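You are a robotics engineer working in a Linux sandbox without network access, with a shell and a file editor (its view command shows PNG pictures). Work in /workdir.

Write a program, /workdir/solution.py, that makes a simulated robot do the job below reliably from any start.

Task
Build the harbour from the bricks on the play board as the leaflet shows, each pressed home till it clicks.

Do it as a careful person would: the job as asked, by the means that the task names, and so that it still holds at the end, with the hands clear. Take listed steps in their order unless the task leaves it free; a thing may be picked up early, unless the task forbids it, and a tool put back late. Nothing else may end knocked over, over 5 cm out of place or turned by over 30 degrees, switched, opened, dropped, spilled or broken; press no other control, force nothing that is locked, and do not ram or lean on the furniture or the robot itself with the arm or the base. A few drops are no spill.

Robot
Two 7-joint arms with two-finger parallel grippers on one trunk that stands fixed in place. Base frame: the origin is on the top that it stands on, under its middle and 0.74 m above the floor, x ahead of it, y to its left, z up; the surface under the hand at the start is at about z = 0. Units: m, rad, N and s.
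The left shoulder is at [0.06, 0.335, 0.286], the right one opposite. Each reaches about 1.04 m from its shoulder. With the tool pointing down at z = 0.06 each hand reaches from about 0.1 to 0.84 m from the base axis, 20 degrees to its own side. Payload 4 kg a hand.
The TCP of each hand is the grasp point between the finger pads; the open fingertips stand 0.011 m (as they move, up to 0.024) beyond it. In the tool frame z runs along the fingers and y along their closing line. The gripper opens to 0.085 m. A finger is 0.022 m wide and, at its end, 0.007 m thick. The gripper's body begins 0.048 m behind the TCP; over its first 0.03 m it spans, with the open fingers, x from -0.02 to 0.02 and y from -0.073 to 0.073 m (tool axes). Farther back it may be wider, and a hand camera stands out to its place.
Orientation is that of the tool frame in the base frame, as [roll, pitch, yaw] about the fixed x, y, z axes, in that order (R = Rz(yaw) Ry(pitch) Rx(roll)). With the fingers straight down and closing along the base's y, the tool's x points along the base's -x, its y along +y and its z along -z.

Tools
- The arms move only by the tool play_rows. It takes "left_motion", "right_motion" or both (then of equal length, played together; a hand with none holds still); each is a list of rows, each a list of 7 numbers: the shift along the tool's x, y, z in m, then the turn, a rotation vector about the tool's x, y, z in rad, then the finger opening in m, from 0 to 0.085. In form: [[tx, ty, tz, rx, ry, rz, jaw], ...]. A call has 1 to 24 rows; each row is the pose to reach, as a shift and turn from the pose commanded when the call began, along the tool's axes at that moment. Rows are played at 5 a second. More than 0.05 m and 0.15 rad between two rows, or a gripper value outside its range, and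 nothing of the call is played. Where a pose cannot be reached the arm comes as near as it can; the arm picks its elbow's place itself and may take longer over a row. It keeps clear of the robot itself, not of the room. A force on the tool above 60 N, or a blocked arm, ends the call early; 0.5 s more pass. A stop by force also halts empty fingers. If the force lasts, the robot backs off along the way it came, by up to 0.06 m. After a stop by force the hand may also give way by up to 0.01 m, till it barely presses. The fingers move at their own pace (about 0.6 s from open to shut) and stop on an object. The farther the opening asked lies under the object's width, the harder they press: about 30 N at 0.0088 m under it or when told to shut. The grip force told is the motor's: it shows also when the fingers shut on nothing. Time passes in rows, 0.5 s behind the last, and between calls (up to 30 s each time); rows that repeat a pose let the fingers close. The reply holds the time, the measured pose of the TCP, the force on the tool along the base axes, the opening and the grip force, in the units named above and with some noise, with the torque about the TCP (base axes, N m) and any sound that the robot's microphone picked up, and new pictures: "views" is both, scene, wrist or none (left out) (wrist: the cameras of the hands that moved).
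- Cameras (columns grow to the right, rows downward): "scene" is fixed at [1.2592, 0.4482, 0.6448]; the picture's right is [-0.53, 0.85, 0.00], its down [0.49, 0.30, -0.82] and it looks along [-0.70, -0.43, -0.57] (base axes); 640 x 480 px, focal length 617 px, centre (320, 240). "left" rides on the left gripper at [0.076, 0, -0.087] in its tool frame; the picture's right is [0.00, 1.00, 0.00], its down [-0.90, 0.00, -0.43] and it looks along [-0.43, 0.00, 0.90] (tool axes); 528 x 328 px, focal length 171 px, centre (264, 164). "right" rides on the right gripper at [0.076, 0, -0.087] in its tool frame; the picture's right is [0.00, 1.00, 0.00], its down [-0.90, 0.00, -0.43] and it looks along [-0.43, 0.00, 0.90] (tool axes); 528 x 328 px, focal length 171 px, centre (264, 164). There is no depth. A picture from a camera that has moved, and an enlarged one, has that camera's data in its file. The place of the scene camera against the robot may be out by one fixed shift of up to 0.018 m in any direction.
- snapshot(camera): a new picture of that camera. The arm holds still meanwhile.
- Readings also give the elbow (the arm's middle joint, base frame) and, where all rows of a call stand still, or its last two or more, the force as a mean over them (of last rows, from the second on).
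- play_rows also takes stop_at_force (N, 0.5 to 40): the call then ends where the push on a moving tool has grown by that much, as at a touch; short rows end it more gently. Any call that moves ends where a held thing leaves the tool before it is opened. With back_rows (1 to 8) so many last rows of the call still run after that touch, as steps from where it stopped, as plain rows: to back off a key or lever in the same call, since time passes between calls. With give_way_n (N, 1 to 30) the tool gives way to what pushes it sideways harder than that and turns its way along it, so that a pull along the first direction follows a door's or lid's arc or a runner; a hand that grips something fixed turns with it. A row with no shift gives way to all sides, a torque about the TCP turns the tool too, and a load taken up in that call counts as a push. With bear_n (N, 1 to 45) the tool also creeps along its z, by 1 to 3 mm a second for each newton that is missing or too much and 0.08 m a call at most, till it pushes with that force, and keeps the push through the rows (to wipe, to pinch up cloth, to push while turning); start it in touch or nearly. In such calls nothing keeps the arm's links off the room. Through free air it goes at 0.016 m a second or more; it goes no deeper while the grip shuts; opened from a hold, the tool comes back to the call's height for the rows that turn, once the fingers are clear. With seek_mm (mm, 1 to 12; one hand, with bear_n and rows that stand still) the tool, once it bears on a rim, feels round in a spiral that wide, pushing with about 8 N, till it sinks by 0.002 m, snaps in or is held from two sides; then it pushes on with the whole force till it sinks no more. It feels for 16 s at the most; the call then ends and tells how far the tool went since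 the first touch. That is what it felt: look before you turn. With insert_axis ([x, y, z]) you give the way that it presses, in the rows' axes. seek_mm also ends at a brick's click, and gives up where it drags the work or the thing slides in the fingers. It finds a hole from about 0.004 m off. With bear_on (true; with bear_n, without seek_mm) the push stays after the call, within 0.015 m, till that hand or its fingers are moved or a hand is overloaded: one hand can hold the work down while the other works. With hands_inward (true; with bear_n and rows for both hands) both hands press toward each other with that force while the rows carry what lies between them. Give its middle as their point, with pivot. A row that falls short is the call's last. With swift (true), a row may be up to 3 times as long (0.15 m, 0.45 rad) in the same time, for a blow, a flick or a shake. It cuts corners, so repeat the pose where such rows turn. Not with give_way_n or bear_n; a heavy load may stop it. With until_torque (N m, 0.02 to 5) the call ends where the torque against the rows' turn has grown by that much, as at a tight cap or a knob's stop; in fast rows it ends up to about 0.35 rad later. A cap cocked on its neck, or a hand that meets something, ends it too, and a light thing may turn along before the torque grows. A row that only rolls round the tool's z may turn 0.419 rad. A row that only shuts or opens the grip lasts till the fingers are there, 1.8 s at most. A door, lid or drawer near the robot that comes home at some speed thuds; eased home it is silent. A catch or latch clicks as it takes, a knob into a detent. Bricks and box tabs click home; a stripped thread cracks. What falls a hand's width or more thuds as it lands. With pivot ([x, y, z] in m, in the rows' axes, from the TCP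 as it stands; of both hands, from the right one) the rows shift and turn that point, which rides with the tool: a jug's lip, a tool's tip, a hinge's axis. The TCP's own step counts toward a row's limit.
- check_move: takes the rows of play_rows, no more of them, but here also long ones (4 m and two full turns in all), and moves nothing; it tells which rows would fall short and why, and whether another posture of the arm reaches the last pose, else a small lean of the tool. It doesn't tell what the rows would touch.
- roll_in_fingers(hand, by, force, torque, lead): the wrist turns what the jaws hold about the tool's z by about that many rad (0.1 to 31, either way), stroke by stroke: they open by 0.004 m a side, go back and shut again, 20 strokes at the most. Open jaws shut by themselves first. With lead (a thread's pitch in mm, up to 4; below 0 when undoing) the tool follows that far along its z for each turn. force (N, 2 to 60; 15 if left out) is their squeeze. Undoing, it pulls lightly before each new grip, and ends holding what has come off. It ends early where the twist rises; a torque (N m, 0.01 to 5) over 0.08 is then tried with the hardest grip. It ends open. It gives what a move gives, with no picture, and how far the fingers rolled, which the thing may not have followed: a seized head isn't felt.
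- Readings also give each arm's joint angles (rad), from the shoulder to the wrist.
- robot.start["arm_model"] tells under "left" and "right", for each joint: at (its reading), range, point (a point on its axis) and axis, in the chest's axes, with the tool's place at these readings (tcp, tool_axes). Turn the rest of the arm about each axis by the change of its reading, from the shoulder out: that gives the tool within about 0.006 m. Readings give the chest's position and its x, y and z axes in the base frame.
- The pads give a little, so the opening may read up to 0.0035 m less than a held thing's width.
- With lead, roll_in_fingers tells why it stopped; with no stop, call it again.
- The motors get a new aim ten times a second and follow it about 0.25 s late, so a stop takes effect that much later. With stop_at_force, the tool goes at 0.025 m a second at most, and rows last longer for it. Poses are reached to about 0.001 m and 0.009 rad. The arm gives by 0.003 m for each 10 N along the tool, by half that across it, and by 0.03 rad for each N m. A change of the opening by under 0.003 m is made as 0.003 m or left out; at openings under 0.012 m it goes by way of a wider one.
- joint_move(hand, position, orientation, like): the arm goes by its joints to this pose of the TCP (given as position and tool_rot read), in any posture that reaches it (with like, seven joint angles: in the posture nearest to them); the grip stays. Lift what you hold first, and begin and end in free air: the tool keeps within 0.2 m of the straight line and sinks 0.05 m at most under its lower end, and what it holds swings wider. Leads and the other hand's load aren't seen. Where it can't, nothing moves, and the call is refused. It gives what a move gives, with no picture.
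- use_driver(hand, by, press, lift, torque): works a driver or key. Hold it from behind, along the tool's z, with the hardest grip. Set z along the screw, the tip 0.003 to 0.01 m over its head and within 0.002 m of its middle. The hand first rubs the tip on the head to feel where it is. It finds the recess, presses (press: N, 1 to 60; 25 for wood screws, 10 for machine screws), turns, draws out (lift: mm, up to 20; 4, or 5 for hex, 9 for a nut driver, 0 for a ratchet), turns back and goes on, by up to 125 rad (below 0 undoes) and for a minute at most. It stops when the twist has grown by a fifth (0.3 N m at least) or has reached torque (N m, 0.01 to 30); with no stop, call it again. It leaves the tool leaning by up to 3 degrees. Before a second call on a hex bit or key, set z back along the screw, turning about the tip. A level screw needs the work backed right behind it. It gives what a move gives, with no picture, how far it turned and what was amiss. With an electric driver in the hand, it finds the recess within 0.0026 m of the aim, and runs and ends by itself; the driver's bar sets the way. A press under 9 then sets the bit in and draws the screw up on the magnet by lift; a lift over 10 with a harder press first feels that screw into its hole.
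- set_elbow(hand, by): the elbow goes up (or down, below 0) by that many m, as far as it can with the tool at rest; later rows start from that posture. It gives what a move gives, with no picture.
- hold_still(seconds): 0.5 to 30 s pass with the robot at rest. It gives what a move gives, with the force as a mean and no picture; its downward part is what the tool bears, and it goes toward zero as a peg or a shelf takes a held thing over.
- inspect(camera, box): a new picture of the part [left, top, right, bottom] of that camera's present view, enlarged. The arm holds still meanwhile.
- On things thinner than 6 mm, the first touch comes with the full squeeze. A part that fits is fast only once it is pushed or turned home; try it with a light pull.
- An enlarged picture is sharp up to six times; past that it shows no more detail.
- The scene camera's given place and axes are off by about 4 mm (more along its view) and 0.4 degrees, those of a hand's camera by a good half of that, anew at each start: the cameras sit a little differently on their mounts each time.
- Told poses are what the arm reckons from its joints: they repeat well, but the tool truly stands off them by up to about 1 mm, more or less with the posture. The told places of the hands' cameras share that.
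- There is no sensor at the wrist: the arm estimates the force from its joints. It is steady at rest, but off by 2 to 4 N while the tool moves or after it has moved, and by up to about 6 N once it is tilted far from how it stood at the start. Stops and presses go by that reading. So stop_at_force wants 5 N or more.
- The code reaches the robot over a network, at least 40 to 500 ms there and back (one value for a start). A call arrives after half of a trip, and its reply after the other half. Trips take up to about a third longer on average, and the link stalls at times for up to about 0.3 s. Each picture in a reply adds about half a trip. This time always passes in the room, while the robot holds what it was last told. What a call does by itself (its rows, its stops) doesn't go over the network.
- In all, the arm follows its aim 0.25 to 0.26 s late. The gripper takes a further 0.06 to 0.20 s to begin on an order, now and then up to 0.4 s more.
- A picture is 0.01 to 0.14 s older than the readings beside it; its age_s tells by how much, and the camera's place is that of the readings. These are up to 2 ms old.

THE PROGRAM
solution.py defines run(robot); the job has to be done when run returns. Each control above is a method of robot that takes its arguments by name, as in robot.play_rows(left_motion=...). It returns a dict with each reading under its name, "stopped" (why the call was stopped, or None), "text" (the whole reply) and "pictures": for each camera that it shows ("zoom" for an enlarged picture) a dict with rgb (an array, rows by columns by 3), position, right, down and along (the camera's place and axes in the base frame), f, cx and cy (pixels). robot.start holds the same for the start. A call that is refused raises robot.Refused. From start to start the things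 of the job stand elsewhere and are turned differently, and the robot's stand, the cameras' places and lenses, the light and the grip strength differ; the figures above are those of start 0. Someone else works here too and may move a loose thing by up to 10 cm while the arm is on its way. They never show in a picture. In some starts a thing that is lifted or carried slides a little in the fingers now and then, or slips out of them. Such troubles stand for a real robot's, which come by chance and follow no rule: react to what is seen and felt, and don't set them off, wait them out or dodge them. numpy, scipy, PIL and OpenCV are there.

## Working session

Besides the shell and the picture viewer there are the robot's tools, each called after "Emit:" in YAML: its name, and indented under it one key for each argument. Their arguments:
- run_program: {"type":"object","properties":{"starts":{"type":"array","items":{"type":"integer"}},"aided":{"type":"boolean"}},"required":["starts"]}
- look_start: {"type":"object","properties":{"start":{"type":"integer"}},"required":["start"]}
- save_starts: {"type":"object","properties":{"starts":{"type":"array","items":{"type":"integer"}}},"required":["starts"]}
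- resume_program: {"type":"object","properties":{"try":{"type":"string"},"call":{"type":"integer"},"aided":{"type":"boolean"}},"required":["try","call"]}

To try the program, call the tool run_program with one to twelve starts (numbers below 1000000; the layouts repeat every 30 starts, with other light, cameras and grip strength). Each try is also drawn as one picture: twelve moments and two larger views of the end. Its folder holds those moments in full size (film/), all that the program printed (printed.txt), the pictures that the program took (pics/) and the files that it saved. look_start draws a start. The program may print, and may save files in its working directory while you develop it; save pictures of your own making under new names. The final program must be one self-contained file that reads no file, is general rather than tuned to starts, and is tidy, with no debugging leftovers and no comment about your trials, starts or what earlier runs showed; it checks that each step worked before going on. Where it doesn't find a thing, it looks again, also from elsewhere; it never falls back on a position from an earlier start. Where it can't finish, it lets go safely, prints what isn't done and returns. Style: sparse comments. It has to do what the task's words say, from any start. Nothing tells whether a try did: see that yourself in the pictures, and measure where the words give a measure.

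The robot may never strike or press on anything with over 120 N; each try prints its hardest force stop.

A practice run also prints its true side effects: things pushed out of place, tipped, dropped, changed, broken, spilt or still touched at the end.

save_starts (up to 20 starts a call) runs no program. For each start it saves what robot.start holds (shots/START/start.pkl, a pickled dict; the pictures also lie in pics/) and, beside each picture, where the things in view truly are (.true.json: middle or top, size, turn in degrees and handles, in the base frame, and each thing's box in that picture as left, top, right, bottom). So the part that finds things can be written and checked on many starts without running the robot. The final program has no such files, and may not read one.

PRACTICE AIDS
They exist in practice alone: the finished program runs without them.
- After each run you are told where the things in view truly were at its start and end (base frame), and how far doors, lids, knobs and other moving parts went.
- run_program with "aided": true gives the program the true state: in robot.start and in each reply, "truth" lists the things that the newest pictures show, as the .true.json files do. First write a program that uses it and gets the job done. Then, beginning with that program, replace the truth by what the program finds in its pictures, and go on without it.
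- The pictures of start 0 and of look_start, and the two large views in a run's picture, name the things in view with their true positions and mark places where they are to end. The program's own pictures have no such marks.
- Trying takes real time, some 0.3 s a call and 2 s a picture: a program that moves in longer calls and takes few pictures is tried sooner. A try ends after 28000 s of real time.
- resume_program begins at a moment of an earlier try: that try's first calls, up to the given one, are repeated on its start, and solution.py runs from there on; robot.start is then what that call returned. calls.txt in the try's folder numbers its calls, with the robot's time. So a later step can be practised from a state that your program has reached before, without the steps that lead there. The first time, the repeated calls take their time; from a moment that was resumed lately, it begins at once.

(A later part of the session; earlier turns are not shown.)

```bash
cd /workdir && sed -n 520,1080p solution.py
```

```text
        # A stud's hole is darker than its rim, except on a black brick.
        black = strips[1].max(-1).mean(1, keepdims=True) < 0.47
        strength = np.where(self.hole[:, None], np.maximum(slope.sum(-1) / np.sqrt(3), 0.75 * black * either), either)
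        across = np.linalg.norm(left - right, axis=-1)[:, 2:-2] / 2
        before, here, after = strength[:, :-2], strength[:, 1:-1], strength[:, 2:]
        offset = steps[2:-2] + (0.5 * (before - after) / np.minimum(before - 2 * here + after, -1e-6)).clip(-0.5, 0.5)
        clear = ((here ** 2 - across ** 2) / (here ** 2 + 0.018 ** 2)).clip(0) * (here >= before) * (here >= after)
        best = (clear * here ** 0.3 * np.exp(-0.5 * (offset / reach) ** 2)).argmax(1)
        rows = np.arange(len(best))
        return offset[rows, best], clear[rows, best]

    def hits(self):
        """How well the picture bears each sample out, from 0 to 1."""
        offset, clear = self.measure(2)
        slack = max(0.9, 0.4 * MM / self.view.pixel_size(self.points.mean(0)))
        return clear * np.exp(-0.5 * (offset / slack) ** 2)


@dataclass
class Fit:
    pose: np.ndarray
    support: float = 0.0
    length: float = 0.0
    holes: float = 0.0
    share: float = 0.0

    @property
    def evidence(self):
        return (self.support - 0.35) * self.length


def spread(shift, angle, axes=None):
    """The weight of a prior with these standard deviations along and about the given axes."""
    R = np.eye(3) if axes is None else axes[:3, :3]
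    weight = np.zeros((6, 6))
    weight[:3, :3] = R @ np.diag(np.broadcast_to(angle, 3) ** -2.0) @ R.T
    weight[3:, 3:] = R @ np.diag(np.broadcast_to(shift, 3) ** -2.0) @ R.T
    return weight


def refine(views, model, T, prior, reaches, blockers=(), anchor=None):
    """Moves the model from T until its edges lie on those of the pictures."""
    anchor = T if anchor is None else anchor
    for k, reach in enumerate(reaches):
        if k % 3 == 0:
            seen = [e for e in (Edges(v, model, T, blockers) for v in views) if len(e.samples) > 8]
            if not seen:
                return Fit(T)
        centre = apply(T, model.centre)
        rows, offsets, weights = [], [], []
        for edges in seen:
            edges.place(T)
            view = edges.view
            offset, clear = edges.measure(reach)
            q = (edges.points - view.eye) @ view.pose[:3, :3]
            gradient = np.c_[edges.normal, -(edges.normal * q[:, :2]).sum(1) / q[:, 2]] * view.f / q[:, 2:]
            gradient = gradient @ view.pose[:3, :3].T
            rows.append(np.c_[np.cross(edges.points - centre, gradient), gradient])
            offsets.append(offset)
            weights.append(clear * edges.length / (2.5 * MM))
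        J, offset, weight = np.vstack(rows), np.concatenate(offsets), np.concatenate(weights)
        away = np.r_[rotvec(T[:3, :3] @ anchor[:3, :3].T), centre - apply(anchor, model.centre)]
        step, scale = np.zeros(6), 0.35 * reach + 0.2
        for widen in (2, 1, 1):
            w = weight / (1 + ((offset - J @ step) / (widen * scale)) ** 2) ** 2 / scale ** 2 / 4
            step = np.linalg.solve(J.T @ (J * w[:, None]) + prior, J.T @ (w * offset) - prior @ away)
        R = turn(step[:3])
        T = frame(R, centre + step[3:] - R @ centre) @ T
    return judge(views, model, T, blockers)


def judge(views, model, T, blockers=()):
    seen = [e for e in (Edges(v, model, T, blockers) for v in views) if len(e.samples) > 8]
    if not seen:
        return Fit(T)
    hit, length, hole = map(np.concatenate, zip(*((e.hits(), e.length, e.hole) for e in seen)))
    holes = float(hit[hole].mean()) if hole.any() else 0.0
    return Fit(T, float(hit @ length / length.sum()), float(length.sum()), holes, max(e.share for e in seen))


class Matcher:
    """Slides models over a view and tells where their edges agree best with it."""

    def __init__(self, view, mask, reach):
        tones = np.log(view.smooth(0.8) + 0.25)
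        gx, gy = (cv2.Sobel(tones, -1, *d, scale=1 / 8) for d in ((1, 0), (0, 1)))
        xx, yy, xy = (gx * gx).sum(-1), (gy * gy).sum(-1), (gx * gy).sum(-1)
        lx, ly = gx.mean(-1), gy.mean(-1)
        soft = cv2.GaussianBlur(mask.astype(np.float32), (0, 0), 2)
        maps = [(xx - yy) / (xx + yy + 0.03 ** 2), 2 * xy / (xx + yy + 0.03 ** 2),
                lx / np.sqrt(lx ** 2 + ly ** 2 + 0.02 ** 2), ly / np.sqrt(lx ** 2 + ly ** 2 + 0.02 ** 2),
                cv2.Sobel(soft, -1, 1, 0, scale=-0.5), cv2.Sobel(soft, -1, 0, 1, scale=-0.5)]
        maps = np.stack([np.pad(cv2.GaussianBlur(m, (0, 0), 0.7) * view.usable, reach) for m in maps])
        self.view, self.reach = view, reach
        self.windows = sliding_window_view(maps, (2 * reach + 1, 2 * reach + 1), axis=(1, 2))

    def best(self, model, T, blockers=(), point=None):
        edges = Edges(self.view, model, T, blockers)
        if len(edges.samples) < 8:
            return -np.inf, T
        u, v = np.rint(edges.pixels).astype(int).T
        nx, ny = edges.normal.T
        total = np.zeros(self.windows.shape[-2:], np.float32)
        parts = ((~edges.hole, 0, nx * nx - ny * ny, 2 * nx * ny), (edges.hole, 2, nx, ny), (edges.contour, 4, nx, ny))
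        for pick, layer, first, second in parts:
            for k, factor in enumerate((first, second)):
                total += np.tensordot((factor * edges.length)[pick].astype(np.float32),
                                      self.windows[layer + k, v[pick], u[pick]], 1)
        dv, du = np.array(np.unravel_index(total.argmax(), total.shape)) - self.reach
        point = apply(T, model.centre) if point is None else point
        move = self.view.pose[:3, :2] @ (du, dv) * self.view.pixel_size(point)
        return total.max() - 0.25 * edges.length.sum(), shifted(T, move)


# ---------------------------------------------------------------- finding the board, the plate and the bricks

PLATE_HALF = np.array([6, 4]) * PITCH


def disc(radius):
    return cv2.getStructuringElement(cv2.MORPH_ELLIPSE, (2 * max(1, round(radius)) + 1,) * 2)


def patches(mask):
    """The connected parts of a mask, largest first."""
    count, labels, stats, _ = cv2.connectedComponentsWithStats(mask.astype(np.uint8))
    return [labels == k for k in sorted(range(1, count), key=lambda k: -stats[k, cv2.CC_STAT_AREA])[:30]]


class Board:
    """The play board; its x runs across it, away from the robot, and its y along it to the left."""

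    def __init__(self, points):
        centre, size, angle = cv2.minAreaRect(points[:, :2].astype(np.float32))
        across = angle * DEG + (np.pi / 2 if size[0] > size[1] else 0)
        across += np.pi * (np.cos(across) * centre[0] + np.sin(across) * centre[1] < 0)
        self.pose = frame(turn(across * Z), (*centre, 0))
        self.half = np.sort(size) / 2

    def point(self, x, y, z=0.0):
        return apply(self.pose, (x, y, z))

    def inset(self, points):
        """How far points lie inside the board's edge."""
        return (self.half - np.abs(apply(inverse(self.pose), points)[..., :2])).min(-1)

    def ground(self, points):
        return np.where(self.inset(points) > -3 * MM, BOARD_TOP, 0)

    def mask(self, view, near=0.0, far=0.0, right=0.0, left=0.0):
        """The pixels that show the board, with these margins."""
        pixels = plane_grid(*(np.arange(0.0, n, 2) for n in view.size), 0)[..., :2]
        local = apply(inverse(self.pose), view.at_height(pixels, BOARD_TOP))[..., :2]
        inside = ((local > -self.half - (near, right)) & (local < self.half + (far, left))).all(-1)
        return cv2.resize(inside.astype(np.uint8), tuple(view.size), interpolation=cv2.INTER_NEAREST)


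def board_in_scene(view):
    """The patch of wood that the blue plate lies on, or None."""
    grid = plane_grid(np.arange(-0.3, 1.14, 3 * MM), np.arange(-1.0, 1.1, 3 * MM), BOARD_TOP)
    rgb = view.sample(view.rgb, view.project(grid)) * view.shows(grid)[..., None]
    log = np.log(cv2.GaussianBlur(rgb, (0, 0), 1) + 0.016)
    tones = np.stack([log[..., 0] - log[..., 1], log[..., 2] - log[..., 1], log[..., 1]], -1)
    blue = (tones[..., 1] > 0.3) & (tones[..., 1] - tones[..., 0] > 0.45)
    for patch in patches(cv2.morphologyEx(blue.astype(np.uint8), cv2.MORPH_CLOSE, disc(1)))[:3]:
        plate = cv2.dilate(patch.astype(np.uint8), disc(2))
        ring = (cv2.dilate(plate, disc(9)) > cv2.dilate(plate, disc(2))) & (tones[..., 0] > 0)
        if not ring.any():
            continue
        off = tones - np.median(tones[ring], 0)
        wood = (np.abs(off[..., 0]) < 0.09) & (np.abs(off[..., 1]) < 0.17) & (off[..., 2] > -0.35)
        for part in patches(cv2.morphologyEx(wood.astype(np.uint8) | plate, cv2.MORPH_OPEN, disc(4))):
            if (part & patch).any():
                board = Board(grid[part])
                if 0.1 < board.half[0] < 0.25 and 0.3 < board.half[1] < 0.5:
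                    return board
    return None


def board_in_views(views, rough):
    """The board's outline from balanced pictures taken above it."""
    grid = apply(rough.pose, plane_grid(*(np.arange(-h - 0.04, h + 0.04, 2 * MM) for h in rough.half), BOARD_TOP))
    nearest, wood = np.full(grid.shape[:2], np.inf), np.zeros(grid.shape[:2], np.uint8)
    for view in views:
        far = np.where(view.shows(grid), np.linalg.norm(grid - view.eye, axis=-1), np.inf)
        seen = view.sample(view.colour('wood').astype(np.float32), view.project(grid)) > 0.5
        wood, nearest = np.where(far < nearest, seen, wood), np.minimum(far, nearest)
    parts = patches(cv2.morphologyEx(wood, cv2.MORPH_OPEN, disc(6)))
    parts = [grid[part] for part in parts if np.mean(rough.inset(grid[part]) > 0.02) > 0.5]
    if not parts:
        return rough
    board = Board(np.vstack(parts))
    return board if np.abs(board.half - rough.half).max() < 0.04 else rough


def level(T, height):
    return frame(turn(heading(T) * Z), (T[0, 3], T[1, 3], height))


def plate_by_colour(view, near, yaw):
    """Where the plate's rectangle covers most blue and least ground, within a quarter turn of this heading."""
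    step, reach = 2 * MM, 130
    ticks = np.arange(-reach, reach + 1) * step
    grid = plane_grid(near[0] + ticks, near[1] + ticks, BOARD_TOP + THIN)
    votes = view.colour('blue').astype(np.float32) - view.colour('wood', 'mat')
    votes = view.sample(votes, view.project(grid)) * view.shows(grid).astype(np.float32)
    window = plane_grid(ticks[70:-70], ticks[70:-70], 0)
    area, pose = 30e-4, None
    for R in (turn((yaw + angle * DEG) * Z) for angle in range(-90, 90, 3)):
        inside = (np.abs(window @ R)[..., :2] < PLATE_HALF).all(-1).astype(np.float32)
        score = cv2.filter2D(votes, -1, inside, borderType=cv2.BORDER_CONSTANT) * step ** 2
        if score.max() > area:
            area, pose = score.max(), frame(R, grid.reshape(-1, 3)[score.argmax()] - THIN * Z)
    return pose


def plate_mismatch(view, T):
    """The area in which a view shows ground where the plate should be, or blue beside it."""
    local = plane_grid(*(np.arange(-h - 0.04, h + 0.04, 2 * MM) for h in PLATE_HALF), THIN)
    inset, grid = (PLATE_HALF - np.abs(local[..., :2])).min(-1), apply(T, local)
    ground, blue = (view.sample(view.colour(*names).astype(np.float32), view.project(grid)) > 0.5
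                    for names in (('wood', 'mat'), ('blue',)))
    beside = view.sample(view.mask_of(hull_of('base').moved(T).corners, 4).astype(np.float32), view.project(grid)) == 0
    return (view.shows(grid) & (ground & (inset > 4 * MM) | blue & beside)).sum() * (2 * MM) ** 2


def fit_plate(view, model, T, point, blockers=()):
    """Fits the plate, with what is built on it, round a point; the pose given has to be right to half a stud."""
    T, prior = level(T, BOARD_TOP), spread([0.01, 0.01, 0.001], [0.003, 0.003, 0.1])
    fine = max(1.0, 0.3 * MM / view.pixel_size(point))
    fit = refine([view], model, T, prior, fine * np.array([3, 2.5, 2, 1.5, 1.5, 1.5]), blockers)
    if fit.support > 0.7:
        return fit
    pixel = max(0.7 * MM, view.pixel_size(point))
    crop = view.crop(point, min(0.12, 200 * view.pixel_size(point)), pixel)
    matcher, tries = Matcher(crop, np.zeros_like(crop.usable), round(7 * MM / pixel)), []
    for yaw in np.array([0, -1.5, 1.5, -3, 3, -5, 5]) * DEG:
        turned = frame(turn(yaw * Z), point - turn(yaw * Z) @ point) @ T
        score, found = matcher.best(model, turned, blockers, point)
        seen = crop.project(point + (found - turned)[:3, 3])
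        tries.append((score, shifted(turned, crop.at_height(seen, point[2]) - point)))
    found = max(tries, key=lambda t: t[0])[1]
    other = refine([view], model, found, prior, fine * np.array([4, 3, 3, 2.5, 2, 2, 1.5, 1.5, 1.5]), blockers)
    return max(fit, other, key=lambda f: f.support)


def locate_plate(view, model, guesses, blockers):
    """The plate's pose from a view of all of it; the guesses may be out by whole studs."""
    def climb(fit):
        steps = [fit.pose @ frame(None, step * PITCH) for step in box((-1, 0, 1), (-1, 0, 1), [0]) if step.any()]
        other = max((judge([view], model, T, blockers) for T in steps), key=lambda f: f.evidence)
        return climb(other) if other.evidence > fit.evidence and other.support > 0.3 else fit

    def fitted(T):
        return fit_plate(view, model, T, apply(T, THIN * Z), blockers)

    return fitted(max((climb(fitted(T)) for T in guesses), key=lambda f: f.evidence).pose)


def covered_studs(view, model, T):
    """The tops of the studs that ought to be in sight but are not seen."""
    edges, tops = Edges(view, model, T), apply(T, model.studs + (STUD_HEIGHT + MM) * Z)
    own = (np.linalg.norm(edges.points - tops[:, None], axis=-1) < STUD_RADIUS) & edges.hole
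    return tops[(own.sum(1) > 5) & (own @ edges.hits() < 0.3 * own.sum(1))]


HUES = {'red': ('red', 'orange'), 'grey': ('grey', 'white', 'black'), 'white': ('white', 'grey')}
GLARE = {'red': ('white', 'pink'), 'orange': ('white', 'pink'), 'yellow': ('white',), 'green': ('white', 'mat')}
FAMILIES = (('red', 'orange'), ('yellow',), ('green',), ('black', 'grey', 'white'))
KINDS = Counter(step[:2] for step in DESIGN)


def family_of(colour):
    return next(family for family in FAMILIES if colour in family)


def colour_of(view, shape, T, blockers=()):
    """The colour of a brick at this pose, and how much of its outline that colour's family fills."""
    inside = cv2.erode(view.mask_of(apply(T, model_of(shape).corners)), disc(1)) & view.usable
    for solid in blockers:
        inside &= 1 - view.mask_of(solid.corners, 2)
    if inside.sum() < 30:
        return None, 0

    def share(*names):
        return view.colour(*names)[inside > 0].mean()

    # Glare whitens a brick, so a hue or darkness outweighs white and grey.
    weights = {'white': 1, 'grey': 1, 'black': 2.5}
    colours = sorted(c for c, s in KINDS if s == shape)
    colour = max(colours, key=lambda c: share(*HUES.get(c, [c])) * weights.get(c, 4))
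    if colour == 'orange' and share('orange') < share('red'):
        return None, 0
    return colour, min(share(*family_of(colour), *GLARE.get(colour, ())), 4 * share(*family_of(colour)))


def fills(fit, filled):
    """Whether there is colour enough within an outline; clear edges make up for glare."""
    return filled > (0.25 if fit.support > 0.75 else 0.5)


@lru_cache(None)
def attitudes(shape, stage):
    """Turns to try for a brick: flat, tilted over an edge, or leaning and lying on another face."""
    length, _, _, quarters = SHAPES[shape]
    yaws = [turn(a * DEG * Z) for a in np.arange(0, 360, 30 / length)]
    unlike = yaws[:3 * length * quarters]
    if stage == 0:
        return unlike
    tilted = [turn(a * DEG * way) @ R for a in ((13, 26) if stage == 1 else (34,)) for way in circle(8) for R in unlike]
    return tilted if stage == 1 else tilted + [R @ facing_down(face) for face in lying_faces(shape) for R in yaws]


@lru_cache(None)
def all_attitudes(shape):
    tilts = [turn(a * way) for a in np.arange(0, 181, 12) * DEG for way in circle(round(1 + 29 * np.sin(a)))]
    yaws = [turn(a * DEG * Z) for a in np.arange(0, 90 * SHAPES[shape][3], 11.25)]
    return (np.array(tilts)[:, None] @ np.array(yaws)).reshape(-1, 3, 3)


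def poses_on_floor(view, pixel, floor, shape, stage):
    model = model_of(shape)
    for R in attitudes(shape, stage):
        rise = model.centre[2] - 3 * MM if stage == 1 else -((model.corners - model.centre) @ R[2]).min()
        yield frame(R, view.at_height(pixel, floor + rise) - R @ model.centre)


def poses_by_outline(crop, mask, distance, shape):
    """The poses, however turned and at about this distance, in which a shape has most nearly the outline of a mask."""
    model, ways, turns = model_of(shape), circle(24)[:, :2], all_attitudes(shape)
    points = (model.outline - model.centre) @ turns.transpose(0, 2, 1)
    extents = (points[..., :2] / (distance + points[..., 2:]) @ ways.T).max(1)
    seen = ((np.argwhere(mask)[:, ::-1] - crop.centre) @ ways.T).max(0) / crop.f
    middles, seen_middle = extents @ ways / 12, seen @ ways / 12
    extents, seen = extents - middles @ ways.T, seen - ways @ seen_middle
    scales = (extents @ seen / (extents ** 2).sum(1)).clip(0.85, 1.4)
    for k in np.argsort(np.linalg.norm(scales[:, None] * extents - seen, axis=1))[:300]:
        centre = distance / scales[k] * np.r_[seen_middle - scales[k] * middles[k], 1]
        yield crop.pose @ frame(turns[k], centre - turns[k] @ model.centre)


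def has_room(model, T, board, blockers):
    """Whether a brick in this pose is not sunk into the ground or into another."""
    points = apply(T, np.vstack([model.samples[:, :3], model.centre]))
    ground = BOARD_TOP if board.inset(points).min() > 0 else 0
    return min([points[:, 2].min() - ground] + [solid.distance(points).min() for solid in blockers]) > -6 * MM


def settle(view, shape, T, board, blockers=()):
    """The exact pose of a loose brick from a near one; flat on the board if it is close to that."""
    model = model_of(shape)
    centre = apply(T, model.centre)
    pixel = max(0.3 * MM, 0.8 * view.pixel_size(centre))
    crop = view.crop(centre, model.radius + 10 * MM, pixel)
    reaches = [max(1.5, 1.6 * MM / pixel * 0.8 ** k) for k in range(9)]
    prior = spread([0.01, 0.01, 0.003], 0.2)
    fit = refine([crop], model, T, prior, reaches, blockers)
    if 0.35 < fit.support < 0.7:
        starts = [shifted(fit.pose, by * unit(centre - view.eye)) for by in np.array([-20, -10, 10, 20]) * MM]
        others = [refine([crop], model, P, prior, reaches[:1] * 3 + reaches, blockers) for P in starts]
        others = [f for f in others if f.support > fit.support + 0.1 and has_room(model, f.pose, board, blockers)]
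        fit = max([fit] + others, key=lambda f: f.support)
    height = SHAPES[shape][2]
    ray = apply(fit.pose, height * Z) - view.eye
    off = BOARD_TOP + height - view.eye[2] - ray[2]
    flat = level(frame(fit.pose[:3, :3], view.eye + ray * (1 + off / ray[2])), BOARD_TOP)
    if abs(off) < max(4.5 * MM, -0.02 * ray[2]) and tilt(fit.pose) < 11 * DEG and board.inset(flat[:3, 3]) > -3 * MM:
        other = refine([crop], model, flat, spread([0.01, 0.01, 0.0003], [0.002, 0.002, 0.2]), reaches[3:], blockers)
        if other.support > fit.support - 0.05:
            other.pose = level(other.pose, BOARD_TOP)
            return other
        if abs(off) < 4.5 * MM and tilt(fit.pose) < 3 * DEG:
            fit.pose = flat
    return fit


def floors(view, pixel, board, supports):
    """The heights at which a brick that shows at this pixel may rest."""
    tops, covered = set(), False
    for solid in supports:
        top = solid.corners[:, 2].max()
        inside = -solid.distance(view.at_height(pixel, top + 10 * MM) - 12 * MM * Z)
        tops |= {round(top, 3)} if inside > -6 * MM else set()
        covered |= inside > MM
    ground = [BOARD_TOP if board.inset(view.at_height(pixel, 20 * MM)) > -25 * MM else 0]
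    return sorted(tops, reverse=True) + ground * (not covered)


def spill(view, mask, model, T):
    """How much of a narrow band round a brick's outline is in the mask as well."""
    outline = view.mask_of(apply(T, model.outline), 2)
    return mask[cv2.dilate(outline, disc(3)) > outline].mean()


def recognise(view, point, stages, odds, board, blockers):
    """The brick that shows near a point, or None.

    Each stage lists shapes with poses to try; the odds weigh the kinds that the brick may be of.
    """
    crop = view.crop(point, 68 * MM, 0.8 * MM)
    mask = crop.colour(*family_of(min(odds)[0]))
    matcher = Matcher(crop, mask, 10)
    found = []
    for stage, shapes in enumerate(stages):
        for shape, poses, count in shapes:
            model = model_of(shape)
            tries = sorted((matcher.best(model, T, blockers) for T in poses), key=lambda t: -t[0])
            for _, T in tries[:count]:
                prior = spread([0.01, 0.01, 0.004], 0.25 if tilt(T) > DEG else [0.015, 0.015, 0.25])
                fit = refine([crop], model, T, prior, (4, 3, 3, 2, 2, 1.5), blockers)
                colour, filled = colour_of(crop, shape, fit.pose, blockers)
                if fills(fit, filled) and fit.share > 0.6 and has_room(model, fit.pose, board, blockers):
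                    spilt = spill(crop, mask, model, fit.pose)
                    likely = odds.get((colour, shape), 0.5) * (1 if tilt(fit.pose) < 45 * DEG else 0.7)
                    found.append((fit.evidence * (1 - spilt) * filled * likely, fit, shape, spilt))
        if found:
            _, fit, shape, spilt = max(found, key=lambda f: f[0])
            on_board = board.inset(fit.pose[:3, 3]) > 12 * MM and tilt(fit.pose) < 5 * DEG
            if fit.support > 0.62 and spilt < 0.1 and (stage or on_board):
                break
    if not found:
        return None
    fit = settle(view, shape, fit.pose, board, blockers)
    colour, filled = colour_of(crop, shape, fit.pose, blockers)
    if fit.support < 0.45 + 0.4 * spilt + 0.08 * (fit.holes < 0.4) or not fills(fit, filled):
        return None
    return Brick(colour, shape, fit.pose, fit.support)


def blobs(view, board, known, afield=0.0, covered=()):
    """Patches of brick colours on or beside the board that no known brick explains: (family, mask)."""
    free = np.ones_like(view.usable)
    for brick in known:
        if view.pixel_size(brick.centre) > 0:
            free &= 1 - view.mask_of(apply(brick.pose, brick.model.outline), 2.5 * MM / view.pixel_size(brick.centre))
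    for stud in covered:
        if not any(brick.hull.hides(stud[None], view.eye, 0)[0] for brick in known):
            free |= view.mask_of(stud + 13 * MM * circle(8))
    size = view.pixel_size(view.at_height(view.size / 2, BOARD_TOP))
    found = []
    for family in FAMILIES:
        # The leaflet stands near the board's near edge, and the grey counter near its left one.
        mask = board.mask(view, 0.022 + afield, 0.06, 0.06, 0.038 if 'grey' in family else 0.06) & free
        mask &= view.colour(*family)
        mask = cv2.morphologyEx(mask, cv2.MORPH_CLOSE, disc(1.2 * MM / size))
        parts = patches(cv2.morphologyEx(mask, cv2.MORPH_OPEN, disc(2.5 * MM / size)))
        found += [(family, part) for part in parts if 1.8e-4 < part.sum() * size ** 2 < 90e-4]
    return found


def middle(mask):
    return np.argwhere(mask).mean(0)[::-1]


def whole_patch(view, pixels, colour, known):
    """The patch of a colour that these pixels are part of, also where it lies over bricks of other colours."""
    mask = view.colour(*(family_of(colour) if colour in ('grey', 'white') else [colour]))
    for brick in known:
        if brick.colour in HUES.get(colour, [colour]) and view.pixel_size(brick.centre) > 0:
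            mask &= 1 - view.mask_of(apply(brick.pose, brick.model.outline), 1)
    u, v = np.rint(pixels).astype(int).clip(0, view.size - 1).T
    return next((part for part in patches(cv2.morphologyEx(mask, cv2.MORPH_OPEN, disc(2))) if part[v, u].any()), None)


def readings(view, family, blob, board, known, supports):
    """Bricks that a patch of colour may show, each with the odds of its kind; the plainest readings come first."""
    seeds, pixels = [middle(blob)], np.argwhere(blob)[:, ::-1].astype(np.float32)
    place = view.at_height(seeds[0], 20 * MM)
    if len(pixels) * view.pixel_size(place) ** 2 > 14e-4:
        seeds += list(cv2.kmeans(pixels, 2, None, (cv2.TERM_CRITERIA_MAX_ITER, 10, 0), 2, 0)[2])
    blockers = [brick.body for brick in known if np.linalg.norm(brick.centre - place) < 0.1]
    missing = KINDS - Counter(brick.kind for brick in known)
    odds = {kind: 1 if kind in missing else 0.7 for kind in KINDS if kind[0] in family}
    for seed, floor in [(seed, floor) for seed in seeds for floor in floors(view, seed, board, supports)]:
        stages = [[(shape, poses_on_floor(view, seed, floor, shape, stage), 6 if stage or shape == 'round' else 2)
                   for shape in sorted({shape for _, shape in odds})] for stage in range(3)]
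        yield recognise(view, view.at_height(seed, floor + 11 * MM), stages, odds, board, blockers), odds
    # When few bricks are missing, one of them may have fallen and lie anyhow.
    for colour, shape in sorted(missing.keys() & odds.keys()) if len(missing) <= 3 else ():
        crop = view.crop(place, 75 * MM, 0.8 * MM)
        patch = whole_patch(crop, crop.project(view.at_height(pixels, 20 * MM)), colour, known)
        if patch is not None:
            stages = [[(shape, poses_by_outline(crop, patch, np.linalg.norm(place - view.eye), shape), 20)]]
            yield recognise(view, crop.at_height(middle(patch), 35 * MM), stages, odds, board, blockers), odds


def explain(view, family, blob, board, known, supports):
    """The brick that best accounts for a patch of colour, or None."""
    best, most = None, 0
    for brick, odds in readings(view, family, blob, board, known, supports):
        if brick and all(other.hull.distance(brick.centre) > 0 for other in known):
            outline = view.mask_of(apply(brick.pose, brick.model.outline), 1.5 * MM / view.pixel_size(brick.centre))
            explained, upright = outline[blob].mean(), tilt(brick.pose) < 45 * DEG
            score = explained * (brick.support - 0.3) * (1 if upright else 0.75) * odds.get(brick.kind, 0)
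            if score > most:
                best, most = brick, score
            if explained > 0.85 and brick.support > (0.6 if tilt(brick.pose) < 5 * DEG else 0.72):
                break
    return best


def new_bricks(view, board, known, supports, afield=0.0, covered=()):
    """The bricks that a picture shows whole, other than the known ones."""
    border = cv2.erode(view.usable, disc(2), borderValue=0) == 0
    found, queue = [], blobs(view, board, known, afield, covered)
    while queue:
        family, blob = queue.pop(0)
        brick = None if border[blob].any() else explain(view, family, blob, board, known + found, supports)
        if brick:
            found.append(brick)
            rest = blobs(view, board, known + found, afield, covered)
            queue += [(other, part) for other, part in rest if other == family and (part & blob).any()]
    return found


def fit_held(view, shape, tool, hold, fingers_there, others):
    """The pose of a brick between the pads, where it may have slid and swivelled since it was last seen."""
    model, T, blockers = model_of(shape), tool @ inverse(hold), fingers_there + others
    view = View(view.rgb, view.pose, view.f, view.centre)
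    centre = apply(T, model.centre)
    crop = view.crop(centre, model.radius + 14 * MM, 0.3 * MM)
    spin = 0.3 if shape == 'round' else 0.025
    prior = spread([4 * MM, 0.8 * MM, 3 * MM], [0.025, 0.12, spin], tool)
    reaches = (6, 5, 4, 3, 2.5, 2, 2, 1.5, 1.5)
    best, unmoved = refine([crop], model, T, prior, reaches, blockers), judge([crop], model, T, blockers)
    # Close neighbours lend it false edges, so among them it takes clear evidence that it has moved.
    crowded = any(other.distance(apply(T, model.corners)).min() < 12 * MM for other in others)
    if crowded and unmoved.support > max(0.6, best.support - 0.05):
        return unmoved
    if best.support > 0.7:
        return best
    coarse = view.crop(centre, model.radius + 22 * MM, 0.6 * MM)
    matcher, tries = Matcher(coarse, np.zeros_like(coarse.usable), 20), []
    yaws = range(-30, 60, 15) if shape == 'round' else (0,)
    for pitch, sunk, yaw in product(range(-40, 41, 10), (-4, 0, 4, 8), yaws):
        R = turn(pitch * DEG * tool[:3, 1]) @ T[:3, :3] @ turn(yaw * DEG * Z)
        tries.append(matcher.best(model, frame(R, centre + sunk * MM * tool[:3, 2] - R @ model.centre), blockers))
    for _, T in sorted(tries, key=lambda t: -t[0])[:4]:
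        fit = refine([crop], model, T, prior, reaches, blockers)
        if fit.evidence > best.evidence:
            best = fit
    return best


# ---------------------------------------------------------------- the arms

UPPER_ARM, FOREARM = 0.4208, 0.3143
NEAREST, FARTHEST = 0.265, 0.722
ROW_TURN = 0.14
UPRIGHT = [0.0, -0.1, 0.0, 1.8, 0.0, 1.5, 0.0]


def tool_yaw(T):
    return np.arctan2(T[1, 0] + T[0, 1], T[0, 0] - T[1, 1])


def lean(T):
    return np.pi - tilt(T)


def apart(A, B):
```

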